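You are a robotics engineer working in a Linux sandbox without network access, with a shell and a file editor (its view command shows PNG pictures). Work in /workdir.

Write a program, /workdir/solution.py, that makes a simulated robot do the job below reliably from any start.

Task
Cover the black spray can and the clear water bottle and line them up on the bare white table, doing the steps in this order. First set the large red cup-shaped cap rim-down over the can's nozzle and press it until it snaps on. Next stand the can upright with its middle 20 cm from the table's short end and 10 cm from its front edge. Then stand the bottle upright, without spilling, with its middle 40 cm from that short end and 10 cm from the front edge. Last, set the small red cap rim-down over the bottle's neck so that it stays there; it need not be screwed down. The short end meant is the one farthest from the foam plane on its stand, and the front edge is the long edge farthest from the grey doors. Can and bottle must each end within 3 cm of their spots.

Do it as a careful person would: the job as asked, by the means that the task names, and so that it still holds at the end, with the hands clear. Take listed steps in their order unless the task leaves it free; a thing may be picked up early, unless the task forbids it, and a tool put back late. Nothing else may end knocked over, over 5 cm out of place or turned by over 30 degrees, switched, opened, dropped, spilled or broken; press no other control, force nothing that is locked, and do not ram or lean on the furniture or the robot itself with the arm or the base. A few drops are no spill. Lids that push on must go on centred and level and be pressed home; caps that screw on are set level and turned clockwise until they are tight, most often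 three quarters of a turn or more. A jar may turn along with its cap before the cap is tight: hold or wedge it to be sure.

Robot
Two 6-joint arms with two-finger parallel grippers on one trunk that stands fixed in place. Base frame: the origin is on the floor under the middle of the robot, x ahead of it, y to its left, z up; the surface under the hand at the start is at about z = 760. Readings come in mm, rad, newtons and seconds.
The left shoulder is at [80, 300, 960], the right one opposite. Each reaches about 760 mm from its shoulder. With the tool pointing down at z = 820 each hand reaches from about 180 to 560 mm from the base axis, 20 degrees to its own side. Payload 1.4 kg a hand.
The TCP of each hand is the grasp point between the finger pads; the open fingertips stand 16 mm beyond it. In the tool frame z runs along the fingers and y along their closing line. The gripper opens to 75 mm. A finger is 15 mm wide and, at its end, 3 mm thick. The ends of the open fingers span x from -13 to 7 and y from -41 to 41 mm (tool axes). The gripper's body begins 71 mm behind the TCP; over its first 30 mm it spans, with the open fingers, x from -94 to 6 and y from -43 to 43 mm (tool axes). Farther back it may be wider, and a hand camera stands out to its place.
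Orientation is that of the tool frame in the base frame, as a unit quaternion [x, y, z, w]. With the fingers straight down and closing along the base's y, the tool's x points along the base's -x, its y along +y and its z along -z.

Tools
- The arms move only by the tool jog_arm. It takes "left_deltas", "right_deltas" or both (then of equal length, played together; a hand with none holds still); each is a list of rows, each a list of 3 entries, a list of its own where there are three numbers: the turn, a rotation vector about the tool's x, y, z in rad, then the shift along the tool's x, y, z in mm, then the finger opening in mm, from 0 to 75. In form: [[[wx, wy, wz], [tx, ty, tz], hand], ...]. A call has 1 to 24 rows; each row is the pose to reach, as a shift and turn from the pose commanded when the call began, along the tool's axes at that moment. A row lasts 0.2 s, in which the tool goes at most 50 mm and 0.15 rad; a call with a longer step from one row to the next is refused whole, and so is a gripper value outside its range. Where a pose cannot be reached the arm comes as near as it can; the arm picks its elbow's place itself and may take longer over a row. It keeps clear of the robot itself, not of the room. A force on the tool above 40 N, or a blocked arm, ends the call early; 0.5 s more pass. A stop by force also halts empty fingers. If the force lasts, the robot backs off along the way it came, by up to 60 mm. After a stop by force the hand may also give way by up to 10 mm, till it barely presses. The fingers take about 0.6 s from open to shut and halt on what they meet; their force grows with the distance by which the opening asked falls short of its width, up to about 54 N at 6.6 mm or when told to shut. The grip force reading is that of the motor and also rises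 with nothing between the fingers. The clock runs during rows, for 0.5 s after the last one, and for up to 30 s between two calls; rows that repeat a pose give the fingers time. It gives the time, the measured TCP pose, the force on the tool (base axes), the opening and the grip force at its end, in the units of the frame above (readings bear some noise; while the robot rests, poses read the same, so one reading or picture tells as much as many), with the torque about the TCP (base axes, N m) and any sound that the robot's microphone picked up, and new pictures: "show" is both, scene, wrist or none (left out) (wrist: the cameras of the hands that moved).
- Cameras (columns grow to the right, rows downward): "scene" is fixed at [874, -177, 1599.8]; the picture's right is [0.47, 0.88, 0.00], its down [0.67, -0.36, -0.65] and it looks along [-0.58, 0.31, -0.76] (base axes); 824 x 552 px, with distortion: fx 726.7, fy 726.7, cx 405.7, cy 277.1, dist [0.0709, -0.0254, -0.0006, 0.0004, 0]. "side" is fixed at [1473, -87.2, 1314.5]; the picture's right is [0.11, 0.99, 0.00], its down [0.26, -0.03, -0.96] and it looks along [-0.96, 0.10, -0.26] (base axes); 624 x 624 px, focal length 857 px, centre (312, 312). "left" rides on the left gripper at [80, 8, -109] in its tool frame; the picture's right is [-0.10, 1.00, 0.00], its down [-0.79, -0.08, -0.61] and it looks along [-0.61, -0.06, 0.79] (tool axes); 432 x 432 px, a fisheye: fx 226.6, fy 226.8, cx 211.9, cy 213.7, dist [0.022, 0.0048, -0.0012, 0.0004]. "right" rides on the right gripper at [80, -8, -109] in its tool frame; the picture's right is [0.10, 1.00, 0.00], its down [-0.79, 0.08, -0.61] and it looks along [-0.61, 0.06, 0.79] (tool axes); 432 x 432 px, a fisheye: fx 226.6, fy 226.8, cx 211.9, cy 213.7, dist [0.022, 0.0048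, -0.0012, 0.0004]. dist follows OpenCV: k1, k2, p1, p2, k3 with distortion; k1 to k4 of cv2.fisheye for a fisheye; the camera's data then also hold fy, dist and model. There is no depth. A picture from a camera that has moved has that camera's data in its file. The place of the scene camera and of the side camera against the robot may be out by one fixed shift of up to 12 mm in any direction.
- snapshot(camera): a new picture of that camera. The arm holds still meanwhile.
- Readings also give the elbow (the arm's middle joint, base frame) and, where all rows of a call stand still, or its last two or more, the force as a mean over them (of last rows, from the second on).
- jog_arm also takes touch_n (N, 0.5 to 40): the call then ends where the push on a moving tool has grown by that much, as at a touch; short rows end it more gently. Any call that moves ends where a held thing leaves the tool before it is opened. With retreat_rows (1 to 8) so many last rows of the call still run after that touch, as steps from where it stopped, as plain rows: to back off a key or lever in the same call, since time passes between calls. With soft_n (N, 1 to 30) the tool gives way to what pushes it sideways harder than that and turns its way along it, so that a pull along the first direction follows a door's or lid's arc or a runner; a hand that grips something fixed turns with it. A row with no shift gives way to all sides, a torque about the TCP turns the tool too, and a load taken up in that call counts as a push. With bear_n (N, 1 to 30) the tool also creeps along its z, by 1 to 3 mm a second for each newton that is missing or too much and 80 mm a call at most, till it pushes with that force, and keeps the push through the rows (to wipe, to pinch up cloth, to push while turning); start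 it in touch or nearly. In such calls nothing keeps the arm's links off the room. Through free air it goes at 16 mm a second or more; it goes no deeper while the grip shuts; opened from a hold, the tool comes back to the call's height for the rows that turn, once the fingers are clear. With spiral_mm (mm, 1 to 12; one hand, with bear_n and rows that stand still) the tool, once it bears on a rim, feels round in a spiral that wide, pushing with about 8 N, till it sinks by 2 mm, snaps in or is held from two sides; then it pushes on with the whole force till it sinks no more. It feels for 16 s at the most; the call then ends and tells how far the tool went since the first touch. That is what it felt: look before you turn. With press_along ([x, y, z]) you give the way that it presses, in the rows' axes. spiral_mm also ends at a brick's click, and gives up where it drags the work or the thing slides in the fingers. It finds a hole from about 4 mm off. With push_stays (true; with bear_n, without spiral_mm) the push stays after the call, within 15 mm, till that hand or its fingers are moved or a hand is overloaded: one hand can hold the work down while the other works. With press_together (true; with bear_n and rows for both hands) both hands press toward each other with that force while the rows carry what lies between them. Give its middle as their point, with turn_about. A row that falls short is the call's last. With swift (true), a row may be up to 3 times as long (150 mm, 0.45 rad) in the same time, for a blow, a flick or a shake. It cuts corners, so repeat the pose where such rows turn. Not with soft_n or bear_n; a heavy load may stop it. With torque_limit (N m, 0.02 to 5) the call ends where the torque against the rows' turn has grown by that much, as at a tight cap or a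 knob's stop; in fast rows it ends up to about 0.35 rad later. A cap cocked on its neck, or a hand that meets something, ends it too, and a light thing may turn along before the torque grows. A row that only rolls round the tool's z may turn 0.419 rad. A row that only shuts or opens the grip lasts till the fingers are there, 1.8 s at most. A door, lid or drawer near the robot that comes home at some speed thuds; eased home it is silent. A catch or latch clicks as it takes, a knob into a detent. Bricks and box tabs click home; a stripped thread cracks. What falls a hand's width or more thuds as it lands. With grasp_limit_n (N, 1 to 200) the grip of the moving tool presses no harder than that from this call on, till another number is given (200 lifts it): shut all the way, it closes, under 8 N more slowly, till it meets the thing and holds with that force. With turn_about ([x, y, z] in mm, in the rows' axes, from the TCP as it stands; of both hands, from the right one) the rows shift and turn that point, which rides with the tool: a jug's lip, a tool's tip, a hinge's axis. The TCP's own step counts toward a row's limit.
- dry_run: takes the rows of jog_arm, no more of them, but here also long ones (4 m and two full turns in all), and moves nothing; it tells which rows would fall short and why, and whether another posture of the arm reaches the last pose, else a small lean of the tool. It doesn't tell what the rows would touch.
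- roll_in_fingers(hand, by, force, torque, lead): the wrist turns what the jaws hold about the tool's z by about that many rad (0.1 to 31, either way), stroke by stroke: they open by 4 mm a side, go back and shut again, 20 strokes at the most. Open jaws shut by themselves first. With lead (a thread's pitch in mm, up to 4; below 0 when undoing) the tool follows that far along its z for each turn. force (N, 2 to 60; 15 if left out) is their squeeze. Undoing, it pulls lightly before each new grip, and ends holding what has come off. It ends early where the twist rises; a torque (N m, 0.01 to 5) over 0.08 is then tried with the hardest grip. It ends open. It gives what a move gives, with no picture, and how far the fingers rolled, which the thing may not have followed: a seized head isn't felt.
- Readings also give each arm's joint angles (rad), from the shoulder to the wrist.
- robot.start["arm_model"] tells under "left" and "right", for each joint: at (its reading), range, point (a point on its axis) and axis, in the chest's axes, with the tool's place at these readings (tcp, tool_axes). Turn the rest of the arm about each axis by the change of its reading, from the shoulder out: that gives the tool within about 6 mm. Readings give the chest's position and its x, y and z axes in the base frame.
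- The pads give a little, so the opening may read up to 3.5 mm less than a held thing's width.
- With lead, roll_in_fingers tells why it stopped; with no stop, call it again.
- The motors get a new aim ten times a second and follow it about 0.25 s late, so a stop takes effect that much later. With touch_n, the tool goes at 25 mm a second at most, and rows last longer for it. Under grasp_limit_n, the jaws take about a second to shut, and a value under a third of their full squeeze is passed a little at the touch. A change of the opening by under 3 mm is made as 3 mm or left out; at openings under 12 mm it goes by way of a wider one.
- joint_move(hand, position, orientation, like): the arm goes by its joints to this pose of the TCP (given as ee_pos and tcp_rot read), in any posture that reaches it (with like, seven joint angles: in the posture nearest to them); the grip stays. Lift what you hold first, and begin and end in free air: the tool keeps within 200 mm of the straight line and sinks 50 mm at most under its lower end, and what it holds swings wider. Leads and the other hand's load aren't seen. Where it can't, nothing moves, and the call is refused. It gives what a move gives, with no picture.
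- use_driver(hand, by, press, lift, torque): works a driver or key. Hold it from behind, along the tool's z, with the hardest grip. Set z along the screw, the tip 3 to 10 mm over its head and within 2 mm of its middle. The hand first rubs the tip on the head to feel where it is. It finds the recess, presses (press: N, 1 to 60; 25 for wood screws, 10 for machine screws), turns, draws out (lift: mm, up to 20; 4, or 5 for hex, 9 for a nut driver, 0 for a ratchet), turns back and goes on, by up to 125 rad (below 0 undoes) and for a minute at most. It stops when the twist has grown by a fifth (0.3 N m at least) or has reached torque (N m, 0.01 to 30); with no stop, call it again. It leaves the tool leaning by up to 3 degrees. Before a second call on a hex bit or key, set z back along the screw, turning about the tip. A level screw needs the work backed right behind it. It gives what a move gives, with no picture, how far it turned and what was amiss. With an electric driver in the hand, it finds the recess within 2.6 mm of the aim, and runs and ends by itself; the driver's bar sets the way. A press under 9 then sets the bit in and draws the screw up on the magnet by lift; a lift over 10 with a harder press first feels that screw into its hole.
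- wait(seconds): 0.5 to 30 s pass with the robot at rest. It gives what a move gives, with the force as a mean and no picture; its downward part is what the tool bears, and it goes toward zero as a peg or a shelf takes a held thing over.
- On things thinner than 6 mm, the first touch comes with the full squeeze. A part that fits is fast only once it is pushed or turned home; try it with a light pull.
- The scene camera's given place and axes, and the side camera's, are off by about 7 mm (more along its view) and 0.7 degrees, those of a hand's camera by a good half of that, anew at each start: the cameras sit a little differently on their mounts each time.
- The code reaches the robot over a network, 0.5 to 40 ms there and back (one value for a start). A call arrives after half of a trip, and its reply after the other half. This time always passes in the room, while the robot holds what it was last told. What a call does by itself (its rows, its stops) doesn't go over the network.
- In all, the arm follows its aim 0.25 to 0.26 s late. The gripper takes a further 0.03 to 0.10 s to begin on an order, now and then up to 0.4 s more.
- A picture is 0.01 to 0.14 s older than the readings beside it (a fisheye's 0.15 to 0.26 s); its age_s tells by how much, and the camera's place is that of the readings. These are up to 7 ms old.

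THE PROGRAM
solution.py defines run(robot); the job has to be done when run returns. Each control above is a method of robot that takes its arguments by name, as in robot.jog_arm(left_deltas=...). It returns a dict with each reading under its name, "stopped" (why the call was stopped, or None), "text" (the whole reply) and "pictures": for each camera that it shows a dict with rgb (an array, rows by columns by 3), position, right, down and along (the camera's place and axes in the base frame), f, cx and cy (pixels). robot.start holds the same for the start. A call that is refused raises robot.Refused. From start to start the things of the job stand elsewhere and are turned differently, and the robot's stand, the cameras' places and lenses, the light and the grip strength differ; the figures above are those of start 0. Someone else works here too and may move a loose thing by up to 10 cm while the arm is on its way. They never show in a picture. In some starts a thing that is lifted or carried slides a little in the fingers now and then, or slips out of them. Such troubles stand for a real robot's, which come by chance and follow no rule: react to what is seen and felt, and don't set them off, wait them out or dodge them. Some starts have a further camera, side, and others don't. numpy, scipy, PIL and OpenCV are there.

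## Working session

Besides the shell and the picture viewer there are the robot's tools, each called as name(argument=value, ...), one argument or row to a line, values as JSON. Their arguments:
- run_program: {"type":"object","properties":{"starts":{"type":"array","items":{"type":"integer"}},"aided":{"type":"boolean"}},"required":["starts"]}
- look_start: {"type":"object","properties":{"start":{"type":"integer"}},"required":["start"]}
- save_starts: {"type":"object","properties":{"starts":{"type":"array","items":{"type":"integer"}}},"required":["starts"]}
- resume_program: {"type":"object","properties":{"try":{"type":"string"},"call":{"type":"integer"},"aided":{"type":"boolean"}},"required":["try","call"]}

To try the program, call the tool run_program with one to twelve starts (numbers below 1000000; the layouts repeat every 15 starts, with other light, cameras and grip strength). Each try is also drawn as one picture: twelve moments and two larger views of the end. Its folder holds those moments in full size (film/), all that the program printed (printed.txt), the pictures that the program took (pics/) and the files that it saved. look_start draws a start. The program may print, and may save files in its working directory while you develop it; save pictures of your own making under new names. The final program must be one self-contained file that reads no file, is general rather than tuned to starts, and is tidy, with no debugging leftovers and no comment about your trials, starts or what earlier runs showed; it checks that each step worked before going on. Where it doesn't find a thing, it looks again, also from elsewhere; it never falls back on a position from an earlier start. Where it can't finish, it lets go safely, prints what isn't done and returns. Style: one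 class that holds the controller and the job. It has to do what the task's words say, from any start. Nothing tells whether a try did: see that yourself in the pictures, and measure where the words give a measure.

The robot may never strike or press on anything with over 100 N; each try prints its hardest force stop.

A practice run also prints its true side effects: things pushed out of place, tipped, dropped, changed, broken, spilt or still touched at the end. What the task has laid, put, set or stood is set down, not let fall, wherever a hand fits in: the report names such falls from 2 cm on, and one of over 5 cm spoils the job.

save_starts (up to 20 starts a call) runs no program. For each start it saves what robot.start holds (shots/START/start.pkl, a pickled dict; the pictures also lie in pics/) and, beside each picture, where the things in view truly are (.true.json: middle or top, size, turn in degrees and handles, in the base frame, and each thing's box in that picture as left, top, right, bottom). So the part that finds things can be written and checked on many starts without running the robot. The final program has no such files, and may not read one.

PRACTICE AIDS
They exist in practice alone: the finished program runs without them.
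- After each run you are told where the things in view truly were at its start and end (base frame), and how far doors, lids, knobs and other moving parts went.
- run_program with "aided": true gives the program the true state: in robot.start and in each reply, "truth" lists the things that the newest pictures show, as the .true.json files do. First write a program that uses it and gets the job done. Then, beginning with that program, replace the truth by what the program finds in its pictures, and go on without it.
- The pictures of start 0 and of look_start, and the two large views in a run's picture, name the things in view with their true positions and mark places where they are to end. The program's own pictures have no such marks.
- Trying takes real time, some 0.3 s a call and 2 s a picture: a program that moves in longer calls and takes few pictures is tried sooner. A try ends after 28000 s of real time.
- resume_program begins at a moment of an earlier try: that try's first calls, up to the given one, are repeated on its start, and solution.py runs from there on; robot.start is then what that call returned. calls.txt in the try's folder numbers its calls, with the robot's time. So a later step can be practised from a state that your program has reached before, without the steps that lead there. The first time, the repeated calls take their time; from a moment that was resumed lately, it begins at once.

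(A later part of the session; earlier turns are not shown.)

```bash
        if "snap" not in heard:
            raise RuntimeError("the big cap did not snap on")
        self.release(hand, TABLE_Z + BIG_CAP_SEAT)
        self.things["can"] = CAPPED_CAN
        del self.things["big cap"]
        self.loosen("can", self.slack("can"))

    def uncap_can(self, hand):
        """The big cap has come off the can in the hand: treat them as two things again."""
        position, axes, _ = self.frame("can")
        self.things.update({name: THINGS[name] for name in ("can", "big cap")})
        self.set_place("big cap", hand, position + BIG_CAP_SEAT * axes[:, 2], axes, pose_sigma(3, 2))
        self.set_place("can", None, np.r_[position[:2], TABLE_Z], np.eye(3), pose_sigma((4, 4, 0.3), 0.05))
        self.arms[hand].held = "big cap"
        raise RuntimeError("the big cap was not fast on the can")

    def stand(self, name):
        goal = self.on_table(*SPOTS[name])

        def planner(layout):
            needs_cap = name == "bottle" and layout["small cap"][2] < TABLE_Z + 30
            return (not needs_cap or self.plan_small_cap({**layout, name: goal})) and self.plan_move(name, layout, goal)

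        plan = planner(self.layout())
        if plan:
            self.move_thing(plan)
        else:
            self.make_way(planner, ["small cap", name, "bottle" if name == "can" else "can"])

    def place_observer(self, hand, target, first_eye):
        """Put this hand's camera where it sees the target from another side than the first eye does."""
        options = np.array(list(product(range(-120, 121, 10), (190, 240, 300), (50, 100), (45, 55, 65), (-25, 0, 25))))
        azimuth, distance, above = options[:, 0] * DEG, options[:, 1], options[:, 2]
        ways = np.stack([np.cos(azimuth), np.sin(azimuth), 0 * azimuth], 1)
        poses = np.c_[target - distance[:, None] * ways + above[:, None] * UP, azimuth + options[:, 4] * DEG, 0 * azimuth, options[:, 3] * DEG]
        poses[:, :3] -= tool_axes(poses) @ self.placement(hand + " camera")[0]
        swing = poses[:, 3] - self.bearing(hand, poses[:, :3])
        cost = (3 * (ways @ unit((target - first_eye) * [1, 1, 0])) ** 2 + distance / 150 + swing ** 2 + (options[:, 4] / 50) ** 2
                - np.minimum(np.arctan2(above, distance) / DEG + options[:, 3] - 52, 22) / 10)
        usable = self.reaches(hand, poses, 0.0, 0.1)
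        poses, cost = poses[usable], cost[usable]
        poses = poses[np.argsort(cost)[:400]]
        poses = poses[self.gaps(hand, poses, 75, self.layout()) > 35]
        if len(poses):
            self.travel(hand, poses[0], 75)

    def neck_offset(self, hand):
        """The turns of shoulder, wrist pitch and wrist yaw that bring the small cap's rim onto the bottle's mouth,
        and by how much the rim misses the mouth if the shoulder alone lowers it."""
        bottle, bottle_axes, _ = self.frame("bottle")
        rim, _, jacobian = self.frame("small cap")
        per_joint = jacobian[:3, self.arms[hand].offsets[[1, 3, 4]]]
        offset = bottle + BOTTLE_TOP * bottle_axes[:, 2] - rim
        return np.linalg.solve(per_joint, offset), length(offset - per_joint[:, 0] * offset[2] / per_joint[2, 0]), -offset[2]

    def nudge(self, hand, turns):
        """Change the commands of single joints; the others stay where friction holds them."""
        arm = self.arms[hand]
        command = arm.aim + arm.trim + turns
        self.send(hand, command[None])
        arm.aim, arm.trim, arm.pose = arm.q, command - arm.q, as_pose(*self.frame(hand)[:2])
        self.check_grip(hand)

    def centre_over_neck(self, hand):
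        arm = self.arms[hand]
        self.nudge(hand, np.zeros(6))
        for _ in range(16):
            turns, miss, _ = self.neck_offset(hand)
            if miss < 0.45:
                break
            change = np.zeros(6)
            for joint, turn in zip((3, 4), turns[1:]):
                if abs(turn) > 0.0014:
                    lead = arm.trim[joint] * np.sign(turn)
                    change[joint] = np.sign(turn) * max(abs(turn) + 0.003 - lead, 0.0015)
            self.nudge(hand, change)

    def lower_by_shoulder(self, hand, height):
        """Lower the small cap's rim towards this height over the bottle's mouth."""
        arm = self.arms[hand]
        for _ in range(5):
            drop = self.neck_offset(hand)[2] - height
            if drop < 0.8 or arm.trim[1] > 0.02:
                break
            self.nudge(hand, np.eye(6)[1] * max(drop / 1000 / -levers(arm, arm.q)[1] + 0.006 - arm.trim[1], 0.003))

    def cap_bottle(self):
        plan = self.plan_small_cap(self.layout())
        if plan is None:
            return self.make_way(self.plan_small_cap, ["small cap"])
        hand, heading, arm = plan.hand, plan.put[3], self.arms[plan.hand]
        self.bring_over(plan, "bottle", BOTTLE_TOP + 12)
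        self.place_observer(other_hand(hand), self.foot("bottle") + BOTTLE_TOP * UP, self.foot(hand + " camera"))
        self.watch("bottle", *self.cameras)
        for _ in range(6):
            if length((self.foot("bottle") - plan.goal)[:2]) > 15:
                raise RuntimeError("the bottle has moved")
            self.hold_at(hand, self.foot("bottle") + (BOTTLE_TOP + 9) * UP, heading, 2)
            self.nudge(hand, np.zeros(6))
            self.lower_by_shoulder(hand, 4)
            for _ in range(4):
                self.centre_over_neck(hand)
                self.watch("small cap", *HANDS)
                if self.neck_offset(hand)[1] < 0.6:
                    break
            self.lower_by_shoulder(hand, -5)
            self.loosen("bottle", pose_sigma(0.1, 0.3))
            self.watch("small cap", *HANDS)
            if self.neck_offset(hand)[2] < -2:
                break
        else:
            raise RuntimeError("the small cap does not go over the neck")
        seat = self.foot("bottle") + SMALL_CAP_SEAT * UP
        self.hold_at(hand, seat + 3 * UP, heading, 1.5, 30)
        self.glide(hand, self.upright_pose(hand, seat, heading), -1.5, 30)
        self.glide(hand, arm.pose, 0.0, 30)
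        self.release(hand, seat[2])
        self.set_place("bottle", None, np.r_[seat[:2], TABLE_Z], np.eye(3), pose_sigma((3, 3, 0.3), 0.05))
        self.watch("small cap", *HANDS)

    # -------------------------------------------------------------------------------- the whole job

    def bottle_is_capped(self):
        cap, axes, _ = self.frame("small cap")
        return length(cap - self.foot("bottle") - SMALL_CAP_SEAT * UP) < 6 and axes[2, 2] > np.cos(8 * DEG)

    def open_steps(self):
        """The steps that are still to be done, in their order."""
        def stands(name):
            return length(self.foot(name) - self.on_table(*SPOTS[name])) < 18

        steps = [("press the big cap onto the can", "big cap" not in self.things, self.cap_can),
                 ("stand the can on its spot", stands("can"), lambda: self.stand("can")),
                 ("stand the bottle on its spot", stands("bottle"), lambda: self.stand("bottle")),
                 ("set the small cap on the bottle", self.bottle_is_capped(), self.cap_bottle)]
        return [(text, action) for text, done, action in steps if not done]

    def survey(self):
        """Look at the table, from other poses too, until everything has been seen. Returns what has not."""
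        wanted = set(self.things) | (set(EDGES) - self.located)
        for viewpoint in [None, *product(((10, 25), (45, 45), (30, -10)), HANDS)]:
            if viewpoint:
                (pitch, inward), hand = viewpoint
                self.travel(hand, self.rest_pose(hand, pitch, inward))
                self.look(hand, "scene", survey=bool(wanted & set(EDGES)))
                self.park(hand)
            else:
                self.look()
            wanted -= self.seen
            if not wanted:
                break
        return wanted

    def clear_hands(self):
        """Set down what a hand still holds, and bring both hands to rest."""
        for hand, arm in self.arms.items():
            if arm.held and self.things[arm.held].widths[0] <= arm.width <= self.things[arm.held].widths[1]:
                name, foot = arm.held, self.foot(arm.held)
                if foot[2] > TABLE_Z + 30:
                    self.glide(hand, raised(arm.pose, 45), 0.0, 60)
                    self.park(other_hand(hand))
                    layout = self.layout()
                    for foot in self.spare_places(name):
                        poses, costs = self.rate_holds(hand, name, foot, layout, 0.0, 30)
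                        row = np.abs(poses[:, 0, 5] - arm.pose[5]).argmin()
                        if costs[row].min() < 8:
                            self.travel(hand, raised(poses[row, costs[row].argmin()], 30))
                            break
                self.put_down(hand, np.r_[foot[:2], TABLE_Z], arm.pose[3])
            elif arm.held:
                self.glide(hand, as_pose(*self.frame(hand)[:2]), 0.0)
                self.release(hand, TABLE_Z)
        for hand in HANDS:
            self.park(hand)

    def run(self):
        self.study(self.robot.start["pictures"], survey=True)
        for hand in HANDS:
            self.take_charge(hand)
        steps = []
        for _ in range(16):
            try:
                self.clear_hands()
                unseen = self.survey()
                if unseen:
                    print("Not found:", ", ".join(sorted(unseen)))
                    break
                steps = self.open_steps()
                if not steps:
                    print("Done.")
                    return
                steps[0][1]()
            except (RuntimeError, self.robot.Refused) as trouble:
                print("Starting this step again:", trouble)
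        print("Not done:", "; ".join(text for text, _ in steps))


def run(robot):
    Job(robot).run()
EOF
python - <<'EOF'
p='/workdir/src/a_head.py'; s=open(p).read()
s=s.replace("BOTTLE_TOP = 243.0\n","""BOTTLE_TOP = 243.0
PRESS = 17.0  # the force that the arm must be able to put on the big cap
LIFT = 14.0  # how high things are carried
APPROACH = 70.0  # the length of the straight way into a grip
WORK_AREA = (150.0, -860.0)  # in y, from the short end: the wall lies beyond the one, other things beyond the other
""")
open(p,'w').write(s)
p='/workdir/src/b_geom.py'; s=open(p).read()
s=s.replace("def length(v):",'''def other_hand(hand):
    return HANDS[1 - HANDS.index(hand)]


def length(v):''')
open(p,'w').write(s)
EOF
cat > src/z_dev.py <<'EOF'


import pickle, time, traceback
np.set_printoptions(precision=1, suppress=True, linewidth=200)
class Spy:
    def __init__(s, robot):
        s.r = robot; s.start = robot.start; s.Refused = robot.Refused; s.n = 0; s.log = [('start', {}, robot.start)]; s.T = {}; s.t = 0; s.note(robot.start); s.npic=0
    def note(s, r):
        s.t = r.get('t', s.t)
        for t in r.get('truth') or []:
            n = {'spray can': 'can', 'water bottle': 'bottle'}.get(t['name'], t['name'])
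            if n == 'lid': n = 'big cap' if t['size'][0] > 50 else 'small cap'
            s.T[n] = dict(t, n=s.n)
    def __getattr__(s, name):
        def call(**k):
            s.n += 1; r = getattr(s.r, name)(**k); s.log.append((name, k, r)); s.note(r); s.npic+=len(r.get('pictures') or {})
            if r.get('heard') or r.get('stopped'): dbg('HEARD/STOP', r.get('heard'), r.get('stopped'))
            return r
        return call
LOG = []; SPY = []; SNAPS = []
def dbg(*a):
    LOG.append(f'{SPY[0].n:3d} {SPY[0].t:5.0f} ' + ' '.join(f'{x:.2f}' if isinstance(x, float) else str(x) for x in a))
def wrap(name, after=None, before=None):
    f = getattr(Job, name)
    def g(self, *a, **k):
        if before: before(self, *a, **k)
        r = f(self, *a, **k)
        if after: after(self, r, *a, **k)
        return r
    setattr(Job, name, g)
def P(p): return np.r_[p[:3], p[3:] / DEG].round()
def studied(j, r, pictures, survey=False):
    o = []
    for n in j.things:
        if n not in j.located: o.append(n + ' NONE'); continue
        p, R, _ = j.frame(n); T = SPY[0].T.get(n); s = n[:3] + ('' if n in j.seen else '?')
        if j.frames[n].parent or p[2] > 770: s += f'<z{p[2]-760:.1f} t{np.degrees(np.arccos(min(R[2,2],1))):.1f}>'
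        if T and T['n'] > SPY[0].n - 5:
            e = p + R[:, 2] * (THINGS[n].body[-1][1] / 2) - T['centre']
            if length(e) > 1.8 or j.frames[n].parent: s += str(e)
            if T['tilt']: s += f"T{T['tilt']}"
        o.append(s)
    dbg('  look', '+'.join(p[:2] for p in pictures), *o)
    SNAPS.append((SPY[0].n, list(pictures), pickle.dumps({k: v for k, v in vars(j).items() if k not in ('robot', 'views')})))
wrap('study', studied)
wrap('pick', lambda j, r, p: dbg('picked w', j.arms[p.hand].width, 'miss', j.foot(p.hand) - j.arms[p.hand].pose[:3]),
     lambda j, p: dbg('PICK', p.name, p.hand, P(p.pick), '->', P(p.put), 'cost', float(p.cost)))
wrap('settle', lambda j, r, h, p, tol, *a, **k: dbg('  settle', P(p), 'miss', float(r), 'load', j.arms[h].load) if r > tol or j.arms[h].load else None)
wrap('release', None, lambda j, h, z: dbg('RELEASE', j.arms[h].held, j.foot(j.arms[h].held), 'felt', float(j.felt_load(h))))
wrap('find', lambda j, r, n, v: dbg('  find', n, r, j.foot(n)))
wrap('make_way', None, lambda j, p, n: dbg('MAKE WAY', n))
wrap('place_observer', lambda j, r, h, *a: dbg('observer', P(j.arms[h].pose)))
wrap('centre_over_neck', lambda j, r, h: dbg('  centred', *map(float, j.neck_offset(h)[1:])))
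wrap('lower_by_shoulder', lambda j, r, h, z: dbg('  lowered', z, *map(float, j.neck_offset(h)[1:])), lambda j, h, z: dbg('  lowering', z, *map(float, j.neck_offset(h)[1:])))
wrap('glide', lambda j, r, h, p, load=None, speed=0: dbg('  press', j.arms[h].load, 'off', j.foot(h) - p[:3]) if j.arms[h].load < -.5 else None)
_print = print
def print(*a):
    dbg('>>', *a); _print(*a)
def run(robot):
    spy = Spy(robot); SPY.append(spy); t = time.process_time()
    try: (globals().get('experiment') or Job.run)(Job(spy))
    except Exception: print(traceback.format_exc()[-900:])
    dbg('cpu', time.process_time() - t, 'pics', spy.npic)
    open('log.txt', 'w').write('\n'.join(LOG) + '\n'); pickle.dump((spy.log, SNAPS), open('log.pkl', 'wb'))
EOF
cat > build.sh <<'EOF'
cd /workdir; cat src/[a-f]_*.py > final.py; cp final.py solution.py
[ "$1" = dev ] && cat src/z_dev.py $2 >> solution.py
python -m py_compile solution.py
EOF
cat > t_plan.py <<'EOF'
import sys,time,pickle
exec(open('/workdir/final.py').read())
from geo import load
np.set_printoptions(precision=0,suppress=True,linewidth=190)
def P(p): return np.r_[p[:3],p[[3,5]]/DEG].round().astype(int)
def show(p): print('   ',p.name,p.hand,P(p.pick),P(p.put),round(p.cost,1))
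for s in map(int,sys.argv[1:]) if sys.argv[1:] else range(15):
    d,th=load(s); j=Job(Bag(start=d)); j.study(d['pictures'],True); t=time.time()
    for h,a in j.arms.items():
        r=j.route(h,a.pose,j.rest_pose(h),75,j.layout())
        if r is None or len(r)>1: print('   park',h,None if r is None else [P(x) for x in r])
        a.pose=j.rest_pose(h)
    def put(n,p): j.set_place(n,None,p,np.eye(3),np.zeros(6))
    def mv(p): show(p); put(p.name,p.goal)
    j.move_thing=mv
    def bo(p,sup,h):
        mv(p); 
        if sup=='can': j.things['can']=CAPPED_CAN; del j.things['big cap']
        else:
            j.arms[p.hand].pose=raised(p.put,25); o=other_hand(p.hand); j.travel=lambda h,g,o: print('    obs',P(g),j.route(h,j.arms[h].pose,g,75,j.layout()) is not None)
            j.place_observer(o,p.goal+15*UP,p.put[:3]+tool_axes(p.put)@[80,0,-109])
        raise KeyError
    j.bring_over=bo
    print(s)
    for i in range(9):
        st=j.open_steps()
        if not st: break
        try: st[0][1]()
        except KeyError: pass
        except RuntimeError as e: print('    FAIL',e); break
    print(f'    {time.time()-t:.1f}s')
EOF
sh build.sh dev; python t_plan.py
```

```text
0
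    big cap left [457 328 797   4  25] [503 103 944 -24  25] 2.1
    can left [502 103 937 -24  35] [358 200 937 -19  35] 1.0
    bottle left [608  18 995 -27  55] [359  -1 995 -45  55] 2.8
    small cap right [419 -67 780  94  45] [ 355   -5 1008   45   45] 4.2
    obs [ 323  120 1108  -25   55] True
    1.1s
1
    big cap right [510  20 797  35  25] [ 518 -172  944   16   25] 2.4
    can right [ 517 -172  937   16   40] [410 148 937  52  40] 1.5
    bottle right [ 659 -243  995    5   50] [411 -50 995  35  50] 2.5
    small cap right [ 466 -369  781  -10   30] [ 408  -53 1009   35   30] 0.5
    obs [ 295   69 1128  -50   65] True
    0.4s
2
    big cap left [420 200 797 -16  25] [555 204 944 -11  25] 2.4
    can left [555 204 937 -11  35] [458 149 937 -21  35] 1.1
    bottle right [404 -94 995  31  50] [460 -52 995  32  50] 1.9
    small cap right [ 378 -192  782   19   30] [ 457  -54 1009   32   30] 0.5
    obs [ 464   80 1104  -45   55] True
    0.5s
3
    can left [556  62 890 -26  60] [378 -59 890 -48  60] 3.1
    big cap left [436 151 797 -22  20] [377 -58 944 -48  20] 2.1
    can right [377 -60 938  37  30] [258 101 938  64  30] 1.0
    bottle right [ 614 -160  995   14   50] [258 -98 995  61  50] 2.1
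    small cap right [ 391 -241  781   10   30] [ 255 -101 1009   46   30] 0.4
    obs [  82  -33 1107  -65   55] True
    1.8s
4
    can left [651  66 890 -22  60] [440 190 890 -16  60] 3.2
    big cap left [636 201 797 -25  30] [439 190 944 -16  30] 3.1
    can left [439 190 938 -16  30] [359 150 938 -27  30] 1.0
    bottle right [712 -66 995  20  75] [360 -50 995  55  75] 5.2
    small cap right [ 593 -191  781   12   35] [ 357  -53 1009   40   35] 0.6
    obs [ 346   78 1078  -35   65] True
    1.8s
5
    can left [667 120 890 -16  60] [438 159 890 -20  60] 3.2
    big cap left [585 249 797  -6  20] [437 159 944 -20  20] 1.8
    can left [436 159 938 -20  30] [356 199 938 -19  30] 0.9
    bottle left [690   4 995 -25  70] [358  -1 995 -45  70] 5.0
    small cap right [ 543 -142  781   18   30] [ 355   -4 1009   45   30] 0.5
    obs [ 244  118 1079  -50   65] True
    2.0s
6
    big cap left [455 150 797  -6  15] [355  68 944 -38  15] 1.9
    can left [354  68 938 -38  30] [409 101 938 -30  30] 1.0
    bottle right [ 610 -111  995   19   50] [ 410 -100  995   30   50] 2.2
    small cap right [ 411 -241  781   10   30] [ 406 -102 1009   30   30] 0.5
    obs [ 318   40 1126  -60   65] True
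    0.5s
7
    can left [631 148 890 -15  60] [321  24 890 -47  60] 3.1
    big cap left [459 189 797 -16  20] [320  25 944 -47  20] 1.4
    can left [320  26 938 -47  30] [360 105 938 -33  30] 0.9
    bottle right [ 439 -110  995   27   50] [361 -96 995  34  50] 1.8
    small cap right [ 417 -204  781   30   30] [ 358  -99 1009   34   30] 1.0
    obs [ 368   30 1081  -45   65] True
    2.0s
8
    can left [658 143 890 -15  60] [368  20 890 -42  60] 3.2
    big cap left [506 207 797 -12  20] [367  21 944 -42  20] 1.6
    can left [367  21 938 -42  30] [407 101 938 -30  30] 1.0
    bottle right [681 -58 995  21  65] [ 409 -100  995   30   65] 3.7
    small cap right [ 466 -188  781   61   40] [ 404 -102 1009   30   40] 2.9
    obs [ 361    4 1126  -70   65] True
    1.9s
9
    big cap right [457  79 797  44  20] [437 -87 944  29  20] 2.1
    can right [437 -87 937  29  35] [356 101 937  54  35] 1.1
    bottle right [ 571 -219  995    9   50] [358 -97 995  34  50] 2.0
    small cap right [ 415 -310  781   -2   30] [ 355 -100 1009   34   30] 0.4
    obs [ 360   33 1075  -45   65] True
    0.5s
10
    can left [662  57 890 -37  55] [451 180 890 -17  55] 3.9
    big cap left [672 150 796 -29  40] [449 181 943 -47  40] 5.3
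    can left [449 180 938 -17  30] [409 101 938 -30  30] 1.0
    bottle right [637 -40 995  24  60] [ 410 -100  995   30   60] 3.0
    small cap right [ 628 -240  781    6   35] [ 406 -102 1009   30   35] 0.7
    obs [ 363    2 1131  -70   65] True
    1.9s
   park left [array([ 402,  273, 1047,   -5,   18]), array([ 305,  248, 1090,  -12,   35])]
11
    can left [372 253 890  -9  55] [439 190 890 -16  55] 3.1
    big cap left [458 310 797 -14  20] [438 190 944 -16  20] 2.2
    can left [438 190 938 -16  30] [358 151 938 -27  30] 0.9
    1.9s
   park left [array([398, 299, 946,   0,   0]), array([ 305,  248, 1090,  -12,   35])]
12
    big cap left [459 252 797  -7  15] [364 189 944 -20  15] 3.7
    can left [363 189 938 -20  30] [358 150 938 -27  30] 0.9
    bottle right [550 -13 995  30  50] [359 -51 995  40  50] 2.2
    small cap right [ 416 -142  781   54   40] [ 355  -54 1009   40   40] 2.2
    obs [ 278   35 1128  -50   65] True
    0.7s
13
    big cap right [508  23 797  21  25] [ 448 -115  944   26   25] 2.4
    can left [ 447 -113  937  -47   40] [408 150 937 -23  40] 1.5
    bottle right [ 595 -128  995   18   50] [409 -50 995  36  50] 2.2
    small cap right [ 465 -365  781   -9   30] [ 406  -53 1009   36   30] 0.5
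    obs [ 291   75 1129  -50   65] True
    0.6s
14
    big cap right [420 149 797  51  30] [453 -48 944  33  30] 3.0
    can left [453 -46 938 -41  35] [409 101 937 -30  35] 1.2
    bottle right [ 461 -226  995   10   50] [ 410 -100  995   30   50] 2.0
    small cap right [ 377 -243  782   10   30] [ 407 -102 1009   30   30] 0.4
    obs [ 319   44 1079  -60   65] True
    0.6s
```

```bash
cd /workdir && ls -la . src runs | head -100 && wc -l src/*.py && cat build.sh
```

```text
.:
total 1633628
drwxr-xr-x  9 agent agent       4096 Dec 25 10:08 .
drwxr-xr-x 22 root  root        4096 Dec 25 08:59 ..
drwxr-xr-x  2 agent agent       4096 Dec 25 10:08 __pycache__
-rw-r--r--  1 agent agent       2489 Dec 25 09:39 af.py
-rw-r--r--  1 agent agent       1361 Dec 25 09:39 af3.py
-rw-r--r--  1 agent agent        896 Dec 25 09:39 af4.py
-rw-r--r--  1 agent agent       1057 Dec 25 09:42 af5.py
-rw-r--r--  1 agent agent        961 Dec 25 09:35 armfit.py
-rw-r--r--  1 agent agent       2334 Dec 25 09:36 armfit2.py
-rw-r--r--  1 agent agent       3085 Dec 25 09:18 base.py
-rw-r--r--  1 agent agent        154 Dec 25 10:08 build.sh
-rw-r--r--  1 agent agent 1651628811 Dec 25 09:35 cal.pkl
-rw-r--r--  1 agent agent       3972 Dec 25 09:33 cal.py
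-rw-r--r--  1 agent agent        909 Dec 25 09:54 exp.py
-rw-r--r--  1 agent agent       1770 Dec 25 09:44 exp_cal.py
-rw-r--r--  1 agent agent      73127 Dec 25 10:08 final.py
-rw-r--r--  1 agent agent   20916104 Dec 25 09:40 fing.pkl
-rw-r--r--  1 agent agent       1231 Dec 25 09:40 fing.py
-rw-r--r--  1 agent agent       3018 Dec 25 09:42 fing2.py
-rw-r--r--  1 agent agent       1279 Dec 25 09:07 geo.py
-rw-r--r--  1 agent agent       1371 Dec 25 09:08 kin.py
drwxr-xr-x  2 agent agent       4096 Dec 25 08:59 pics
-rw-r--r--  1 agent agent        906 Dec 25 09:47 plot.py
drwxr-xr-x 23 agent agent       4096 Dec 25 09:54 runs
-rw-r--r--  1 agent agent       2571 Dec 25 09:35 shapefit.py
-rw-r--r--  1 agent agent        828 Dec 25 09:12 sheet.py
drwxr-xr-x 22 agent agent       4096 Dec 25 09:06 shots
-rw-r--r--  1 agent agent      76839 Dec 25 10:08 solution.py
drwxr-xr-x  2 agent agent       4096 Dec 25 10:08 src
drwxr-xr-x  3 agent agent       4096 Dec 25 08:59 start0
-rw-r--r--  1 agent agent       1429 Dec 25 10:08 t_plan.py
-rw-r--r--  1 agent agent        896 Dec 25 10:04 t_start.py
drwxr-xr-x  2 agent agent       4096 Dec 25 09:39 v
-rw-r--r--  1 agent agent       4933 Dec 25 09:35 vis.py

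runs:
total 92
drwxr-xr-x 23 agent agent 4096 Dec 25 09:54 .
drwxr-xr-x  9 agent agent 4096 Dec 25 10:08 ..
drwxr-xr-x  3 agent agent 4096 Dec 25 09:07 002_start3
drwxr-xr-x  4 agent agent 4096 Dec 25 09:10 003_start0
drwxr-xr-x  4 agent agent 4096 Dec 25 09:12 004_start0
drwxr-xr-x  4 agent agent 4096 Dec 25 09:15 005_start0
drwxr-xr-x  4 agent agent 4096 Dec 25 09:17 006_start0
drwxr-xr-x  4 agent agent 4096 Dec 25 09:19 007_start10
drwxr-xr-x  4 agent agent 4096 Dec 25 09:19 007_start5
drwxr-xr-x  4 agent agent 4096 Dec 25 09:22 008_start4
drwxr-xr-x  4 agent agent 4096 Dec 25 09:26 009_start7
drwxr-xr-x  4 agent agent 4096 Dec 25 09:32 010_start0
drwxr-xr-x  4 agent agent 4096 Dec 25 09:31 010_start16
drwxr-xr-x  4 agent agent 4096 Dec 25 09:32 010_start20
drwxr-xr-x  4 agent agent 4096 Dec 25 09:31 010_start24
drwxr-xr-x  4 agent agent 4096 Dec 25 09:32 010_start27
drwxr-xr-x  4 agent agent 4096 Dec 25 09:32 010_start3
drwxr-xr-x  4 agent agent 4096 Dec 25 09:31 010_start4
drwxr-xr-x  4 agent agent 4096 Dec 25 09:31 010_start8
drwxr-xr-x  4 agent agent 4096 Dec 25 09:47 011_start0
drwxr-xr-x  4 agent agent 4096 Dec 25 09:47 011_start3
drwxr-xr-x  4 agent agent 4096 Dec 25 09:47 011_start4
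drwxr-xr-x  4 agent agent 4096 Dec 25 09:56 012_start4

src:
total 92
drwxr-xr-x 2 agent agent  4096 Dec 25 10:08 .
drwxr-xr-x 9 agent agent  4096 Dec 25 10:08 ..
-rw-r--r-- 1 agent agent  5148 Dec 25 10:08 a_head.py
-rw-r--r-- 1 agent agent  7574 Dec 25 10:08 b_geom.py
-rw-r--r-- 1 agent agent  8063 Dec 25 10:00 c_vision.py
-rw-r--r-- 1 agent agent 18792 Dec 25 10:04 d_estimate.py
-rw-r--r-- 1 agent agent 16166 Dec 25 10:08 e_motion.py
-rw-r--r-- 1 agent agent 17384 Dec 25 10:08 f_job.py
-rw-r--r-- 1 agent agent  3712 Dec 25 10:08 z_dev.py
   92 src/a_head.py
  177 src/b_geom.py
  152 src/c_vision.py
  328 src/d_estimate.py
  272 src/e_motion.py
  348 src/f_job.py
   64 src/z_dev.py
 1433 total
cd /workdir; cat src/[a-f]_*.py > final.py; cp final.py solution.py
[ "$1" = dev ] && cat src/z_dev.py $2 >> solution.py
python -m py_compile solution.py
```

```bash
cd /workdir && cat src/a_head.py src/b_geom.py
```

```text
"""Cap the spray can and the water bottle and line them up on the table.

The outlines of the things, of the table's edges and of the fingers are fitted in
the pictures. One Kalman filter turns these fits into the places of the things and
into the errors of the cameras and of the arms. The arms are soft, so every load
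that they carry or press with is fed forward as an offset of the commanded pose.
Units are mm, rad and N, in the robot's base frame.
"""
from itertools import product
from types import SimpleNamespace as Bag

import cv2
import numpy as np
from scipy.sparse.csgraph import dijkstra
from scipy.spatial import ConvexHull
from scipy.spatial.transform import Rotation

DEG = np.pi / 180
UP = np.array([0.0, 0.0, 1.0])
TOOL_DOWN = np.diag([-1.0, 1.0, -1.0])
HANDS = ("left", "right")
TABLE_Z = 760.0

# The job: (from the front edge, from the short end), and where the caps' rims come to sit.
SPOTS = {"can": (100, 200), "bottle": (100, 400)}
BIG_CAP_SEAT = 147.0
SMALL_CAP_SEAT = 228.0
CAN_TOP = 179.0
BOTTLE_TOP = 243.0
PRESS = 17.0  # the force that the arm must be able to put on the big cap
LIFT = 14.0  # how high things are carried
APPROACH = 70.0  # the length of the straight way into a grip
WORK_AREA = (150.0, -860.0)  # in y, from the short end: the wall lies beyond the one, other things beyond the other

# The arms.
STIFFNESS = np.array([80.0, 80.0, 80.0, 10.0, 10.0, 10.0])  # N m / rad
FRICTION_LAG = np.array([3.0, 7.0, 5.0, 5.0, 4.0, 4.0]) / 1000  # rad
MAX_OFFSET = 98.0  # the arm counts as blocked when it trails its command by much more
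ROW_TIME = 0.2
HAND_WANDER = np.array([0.8, 0.8, 0.8, 0.002, 0.002, 0.003])  # what the model of the arm's errors misses

# Spheres (x, y, z, radius) that cover the hand, in tool axes. A finger's y counts from its pad.
FINGER_SPHERES = np.array([(-2, -2, 7, 10), (-8, -6, -12, 16), (-4, 3, -32, 14), (-28, 0, -32, 14),
                           (-8, 10, -55, 18), (-40, 8, -55, 20)], float)
HAND_SPHERES = np.array([(-20, 20, -85, 28), (-20, -20, -85, 28), (-68, 20, -85, 28), (-68, -20, -85, 28),
                         (-44, 0, -130, 34), (-55, 0, -170, 45), (30, 0, -135, 22), (80, 0, -112, 32)], float)
FINGER_COUNT = 2 * len(FINGER_SPHERES)
# The corners of a finger, and the straight pieces of its outline as its hand's camera sees it.
FINGER_CORNERS = np.array([(8, 0, 17), (-9, 0, 17), (8, 4, 17), (-9, 4, 17), (8, 0, -62), (-66, 0, -62),
                           (8, 29, -55), (-60, 22, -62)], float)
FINGER_LINES = np.array([[(-9.5, -0.9, 10), (-38.3, 0.2, -26)], [(7.7, 2.4, 11), (7.6, 5.6, -7)],
                         [(7.1, 9.9, -18), (6.7, 21.1, -44)]])

# The things. Heights count from their feet.
#   outline: (kind, colour, radius, height, rounding); a "side" has two heights instead
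#   mark:    (colour, radius, height) of a patch to look for
#   body:    (radius, top) of the cylinders that cover it
#   grip:    (depth beyond the TCP, height) of the point on its axis at which it is held
THINGS = {
    "big cap": Bag(
        outline=[("top", "red", 31.45, 50.9, 4.5), ("bottom", "red", 31.45, 0, 0.5), ("side", "red", 31.45, 2, 46)],
        mark=("red", 20, 25), body=[(33, 51)], grip=(3, 34), widths=(57, 68), opening=75, squeeze=20,
        weight=0.1, pitches=(15, 25, 50)),
    "small cap": Bag(
        outline=[("top", "red", 16.15, 21.3, 1.4), ("bottom", "red", 16.15, 0, 0.5), ("side", "red", 16.15, 1, 20)],
        mark=("red", 8, 11), body=[(17.5, 22)], grip=(8, 14.5), widths=(29, 37), opening=56, squeeze=15,
        weight=0.0, pitches=(15, 30, 45)),
    "can": Bag(
        outline=[("upper", "red", 31, 144.3, 0), ("side", "red", 31, 133, 143),
                 ("lower", "dark", 32.1, 4.1, 0), ("side", "dark", 32.1, 5, 14)],
        mark=("red", 31, 138), body=[(33, 155), (18, CAN_TOP)], grip=(0, 130), widths=(60, 69), opening=75,
        squeeze=30, weight=3.0, pitches=(30, 45, 75)),
    "bottle": Bag(
        outline=[("upper", "red", 16.75, 223.3, 0.5), ("lower", "red", 16.75, 218.3, 0.5),
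                 ("side", "red", 16.75, 219.3, 222.3), ("upper", "teal", 37.9, 139.2, 0),
                 ("side", "teal", 37.9, 128, 137), ("lower", "dark", 38.2, 22.6, 0), ("side", "dark", 38.2, 24, 31)],
        mark=("teal", 38, 133), body=[(38.5, 170), (31, 190), (18, BOTTLE_TOP)], grip=(0, 235), widths=(24, 36),
        opening=56, squeeze=200, weight=7.0, pitches=(40, 55, 80)),
}
CAPPED_CAN = Bag(
    outline=[("top", "red", 31.45, BIG_CAP_SEAT + 50.9, 4.5), ("side", "red", 31.45, 150, 193)]
    + THINGS["can"].outline[1:],
    mark=("red", 20, 170), body=[(33, BIG_CAP_SEAT + 51)], grip=(3, BIG_CAP_SEAT + 28), widths=(57, 68), opening=75,
    squeeze=30, weight=3.1, pitches=(20, 35, 70))

# The robot stands at the table's front edge, with the short end meant to its left. For each edge: the
# stretch in which a point of it is looked for, its outward direction, and how much of it is used.
EDGES = {
    "front edge": Bag(between=((120, -80), (450, -80)), outward=180 * DEG, half_length=310),
    "short end": Bag(between=((670, 220), (670, 520)), outward=90 * DEG, half_length=230),
}
EDGE_ROUNDING = 10.0


# ---------------------------------------------------------------------------------------- geometry

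def other_hand(hand):
    return HANDS[1 - HANDS.index(hand)]


def length(v):
    return np.linalg.norm(v, axis=-1)


def unit(v):
    return v / (length(v)[..., None] + 1e-12)


def rotation(vector):
    return cv2.Rodrigues(np.asarray(vector, float))[0]


def rotation_vector(matrix):
    return Rotation.from_matrix(matrix).as_rotvec()


def spin(axis, angle):
    """Rotation matrices about the x, y or z axis (0, 1, 2)."""
    i, j = (axis + 1) % 3, (axis + 2) % 3
    matrix = np.zeros(np.shape(angle) + (3, 3))
    matrix[..., axis, axis] = 1
    matrix[..., i, i] = matrix[..., j, j] = np.cos(angle)
    matrix[..., j, i] = np.sin(angle)
    matrix[..., i, j] = -np.sin(angle)
    return matrix


def tool_axes(pose):
    """A pose is (x, y, z, heading, bank, pitch); at pitch 0 the fingers point straight down."""
    return spin(2, pose[..., 3]) @ spin(0, pose[..., 4]) @ spin(1, -pose[..., 5]) @ TOOL_DOWN


def as_pose(position, axes):
    heading, bank, pitch = Rotation.from_matrix(axes @ TOOL_DOWN).as_euler("ZXY")
    return np.r_[position, heading, bank, -pitch]


def backed_off(pose, distance):
    """The pose drawn back along the fingers."""
    moved = np.array(pose, float)
    moved[..., :3] -= distance * tool_axes(moved)[..., 2]
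    return moved


def raised(pose, height):
    return pose + np.array([0, 0, height, 0, 0, 0])


def pose_distance(a, b):
    return np.maximum(length((a - b)[..., :3]), 300 * length((a - b)[..., 3:]))


def pose_sigma(mm, degrees):
    return np.r_[np.broadcast_to(mm, 3), np.full(3, degrees * DEG)]


def shifted_jacobian(jacobian, lever):
    """The Jacobian (shift, turn) of a frame that rides at this lever on another."""
    return np.vstack([jacobian[:3] + np.cross(jacobian[3:].T, lever).T, jacobian[3:]])


def arm_geometry(model, chest):
    joints = [0, 1, 3, 4, 5, 6]
    at, limits, points, axes = (np.array(model[key], float)[joints] for key in ("at", "range", "point", "axis"))
    cross = points[5] + axes[5] * ((points[4] - points[5]) @ axes[5])
    links = np.diff([*points[1:4], cross], axis=0)
    return Bag(base=np.r_[points[0, :2], points[1, 2]] + chest, shoulder=length((points[1] - points[0])[:2]),
               lengths=length(links), bend=at[1] + at[2] - np.arctan2(length(links[1, :2]), links[1, 2]),
               tool=np.array(model["tool_axes"]) @ (model["tcp"] - cross), limits=limits)


def forward(arm, q):
    """The TCP's position and axes, and a point and the axis of each joint."""
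    turn = spin(2, -q[..., 0])
    out, side = turn[..., 0], turn[..., 1]
    lean = np.cumsum(q[..., 1:4], -1) - [0, arm.bend, 0]
    links = arm.lengths[:, None] * (np.sin(lean)[..., None] * out[..., None, :] + np.cos(lean)[..., None] * UP)
    none = np.zeros_like(out)[..., None, :]
    points = arm.base + np.cumsum(np.concatenate([none, arm.shoulder * out[..., None, :], links, none], -2), -2)
    wrist = turn @ spin(1, lean[..., 2] - np.pi)
    axes = wrist @ spin(0, q[..., 4] - np.pi / 2) @ spin(2, q[..., 5]) @ TOOL_DOWN
    joint_axes = np.stack([-turn[..., 2], side, side, side, wrist[..., 0], -axes[..., 2]], -2)
    return points[..., 5, :] + axes @ arm.tool, axes, points, joint_axes


def inverse(arm, position, axes):
    """Joint angles with the elbow up. Beyond its reach the arm comes out straight."""
    cross = position - axes @ arm.tool - arm.base
    azimuth = np.arctan2(cross[..., 1], cross[..., 0])
    m = spin(2, -azimuth) @ axes @ TOOL_DOWN
    lean = np.arctan2(m[..., 0, 2], m[..., 2, 2]) + np.pi
    upper, fore, wrist = arm.lengths
    out = length(cross[..., :2]) - arm.shoulder - wrist * np.sin(lean)
    up = cross[..., 2] - wrist * np.cos(lean)
    elbow = np.arccos(np.clip((out ** 2 + up ** 2 - upper ** 2 - fore ** 2) / (2 * upper * fore), -1, 1))
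    shoulder = np.arctan2(out, up) - np.arctan2(fore * np.sin(elbow), upper + fore * np.cos(elbow))
    return np.stack([-azimuth, shoulder, elbow + arm.bend, lean - shoulder - elbow - arm.bend,
                     np.arccos(np.clip(m[..., 1, 2], -1, 1)), np.arctan2(m[..., 1, 0], m[..., 1, 1])], -1)


def joint_room(arm, q):
    """How far the nearest joint is from its limit; a straight elbow counts as one."""
    room = np.minimum(q - arm.limits[:, 0], arm.limits[:, 1] - q).min(-1)
    return np.minimum(room, (q[..., 2] - arm.bend - 0.1) / 4)


def levers(arm, q):
    """The torque at each joint (N m) for one newton upward at the TCP."""
    position, _, points, joint_axes = forward(arm, q)
    return np.cross(joint_axes, position[..., None, :] - points)[..., 2] / 1000


def weight_torques(arm, q, load):
    """The torque at each joint from the arm's own weight and from its load."""
    position, axes, points, joint_axes = forward(arm, q)
    weights = [(13.7, points[..., 1:3, :].mean(-2), 2), (9.8, points[..., 2:4, :].mean(-2), 3),
               (8.3, points[..., 4, :], 4), (6.4, position + axes @ [-30, 0, -100], 6),
               (np.asarray(load)[..., None], position, 6)]
    return -sum(weight * np.cross(joint_axes, place[..., None, :] - points)[..., 2] * (np.arange(6) < borne_by)
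                for weight, place, borne_by in weights) / 1000


def compliance(arm, q):
    """How far the TCP gives way (mm) for each newton of vertical force."""
    return length(forward(arm, q + levers(arm, q) / STIFFNESS)[0] - forward(arm, q)[0])


def arm_spheres(arm, q, opening):
    """Centres and radii of spheres round the fingers, the hand and the links, in this order."""
    position, axes, points, _ = forward(arm, q)
    finger = FINGER_SPHERES + [0, opening / 2, 0, 0]
    hand = np.vstack([finger, finger * [1, -1, 1, 1], HAND_SPHERES])
    centres = position[..., None, :] + hand[:, :3] @ np.swapaxes(axes, -1, -2)
    fore, upper = np.linspace(0, 1, 5)[:, None], np.linspace(0, 1, 5)[:-1, None]
    links = [points[..., 3:4, :] * (1 - fore) + points[..., 2:3, :] * fore,
             points[..., 1:2, :] * (1 - upper) + points[..., 2:3, :] * upper]
    return np.concatenate([centres, *links], -2), np.r_[hand[:, 3], np.full(9, 45.0)]


def hand_solids(opening):
    """The fingers and the gripper's body as convex solids (rows of plane equations), in tool axes."""
    finger = FINGER_CORNERS + [0, opening / 2, 0]
    body = np.array(list(product((-94, 2), (-60, 60), (-110, -56))), float)
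    return [ConvexHull(corners).equations for corners in (finger, finger * [1, -1, 1], body)]


def behind_solid(eye, points, planes, margin):
    start = planes[:, :3] @ eye + planes[:, 3] - margin
    slope = (points - eye) @ planes[:, :3].T
    crossing = -start / np.where(np.abs(slope) < 1e-9, 1e-9, slope)
    enters = np.where(slope < 0, crossing, 0).max(1)
    return enters < np.where(slope >= 0, crossing, 1).min(1).clip(max=1)


def behind_spheres(eye, points, centres, radii):
    rays = points - eye
    along = np.clip((centres - eye) @ rays.T / (rays ** 2).sum(1), 0, 1)
    return (length(eye + along[..., None] * rays - centres[:, None]) < radii[:, None]).any(0)


def behind_cylinder(eye, points, foot, radius, top):
    rays = points - eye
    run = length(rays[:, :2]) + 1e-9
    nearest = rays[:, :2] @ (foot - eye)[:2] / run ** 2
    miss = length(eye[:2] + nearest[:, None] * rays[:, :2] - foot[:2])
    half = np.sqrt(np.maximum(radius ** 2 - miss ** 2, 0)) / run
    ends = np.clip([nearest - half, nearest + half], 0, 1)
    heights = eye[2] + ends * rays[:, 2] - foot[2]
    return (ends[1] > ends[0]) & (heights.min(0) < top) & (heights.max(0) > 0)
```

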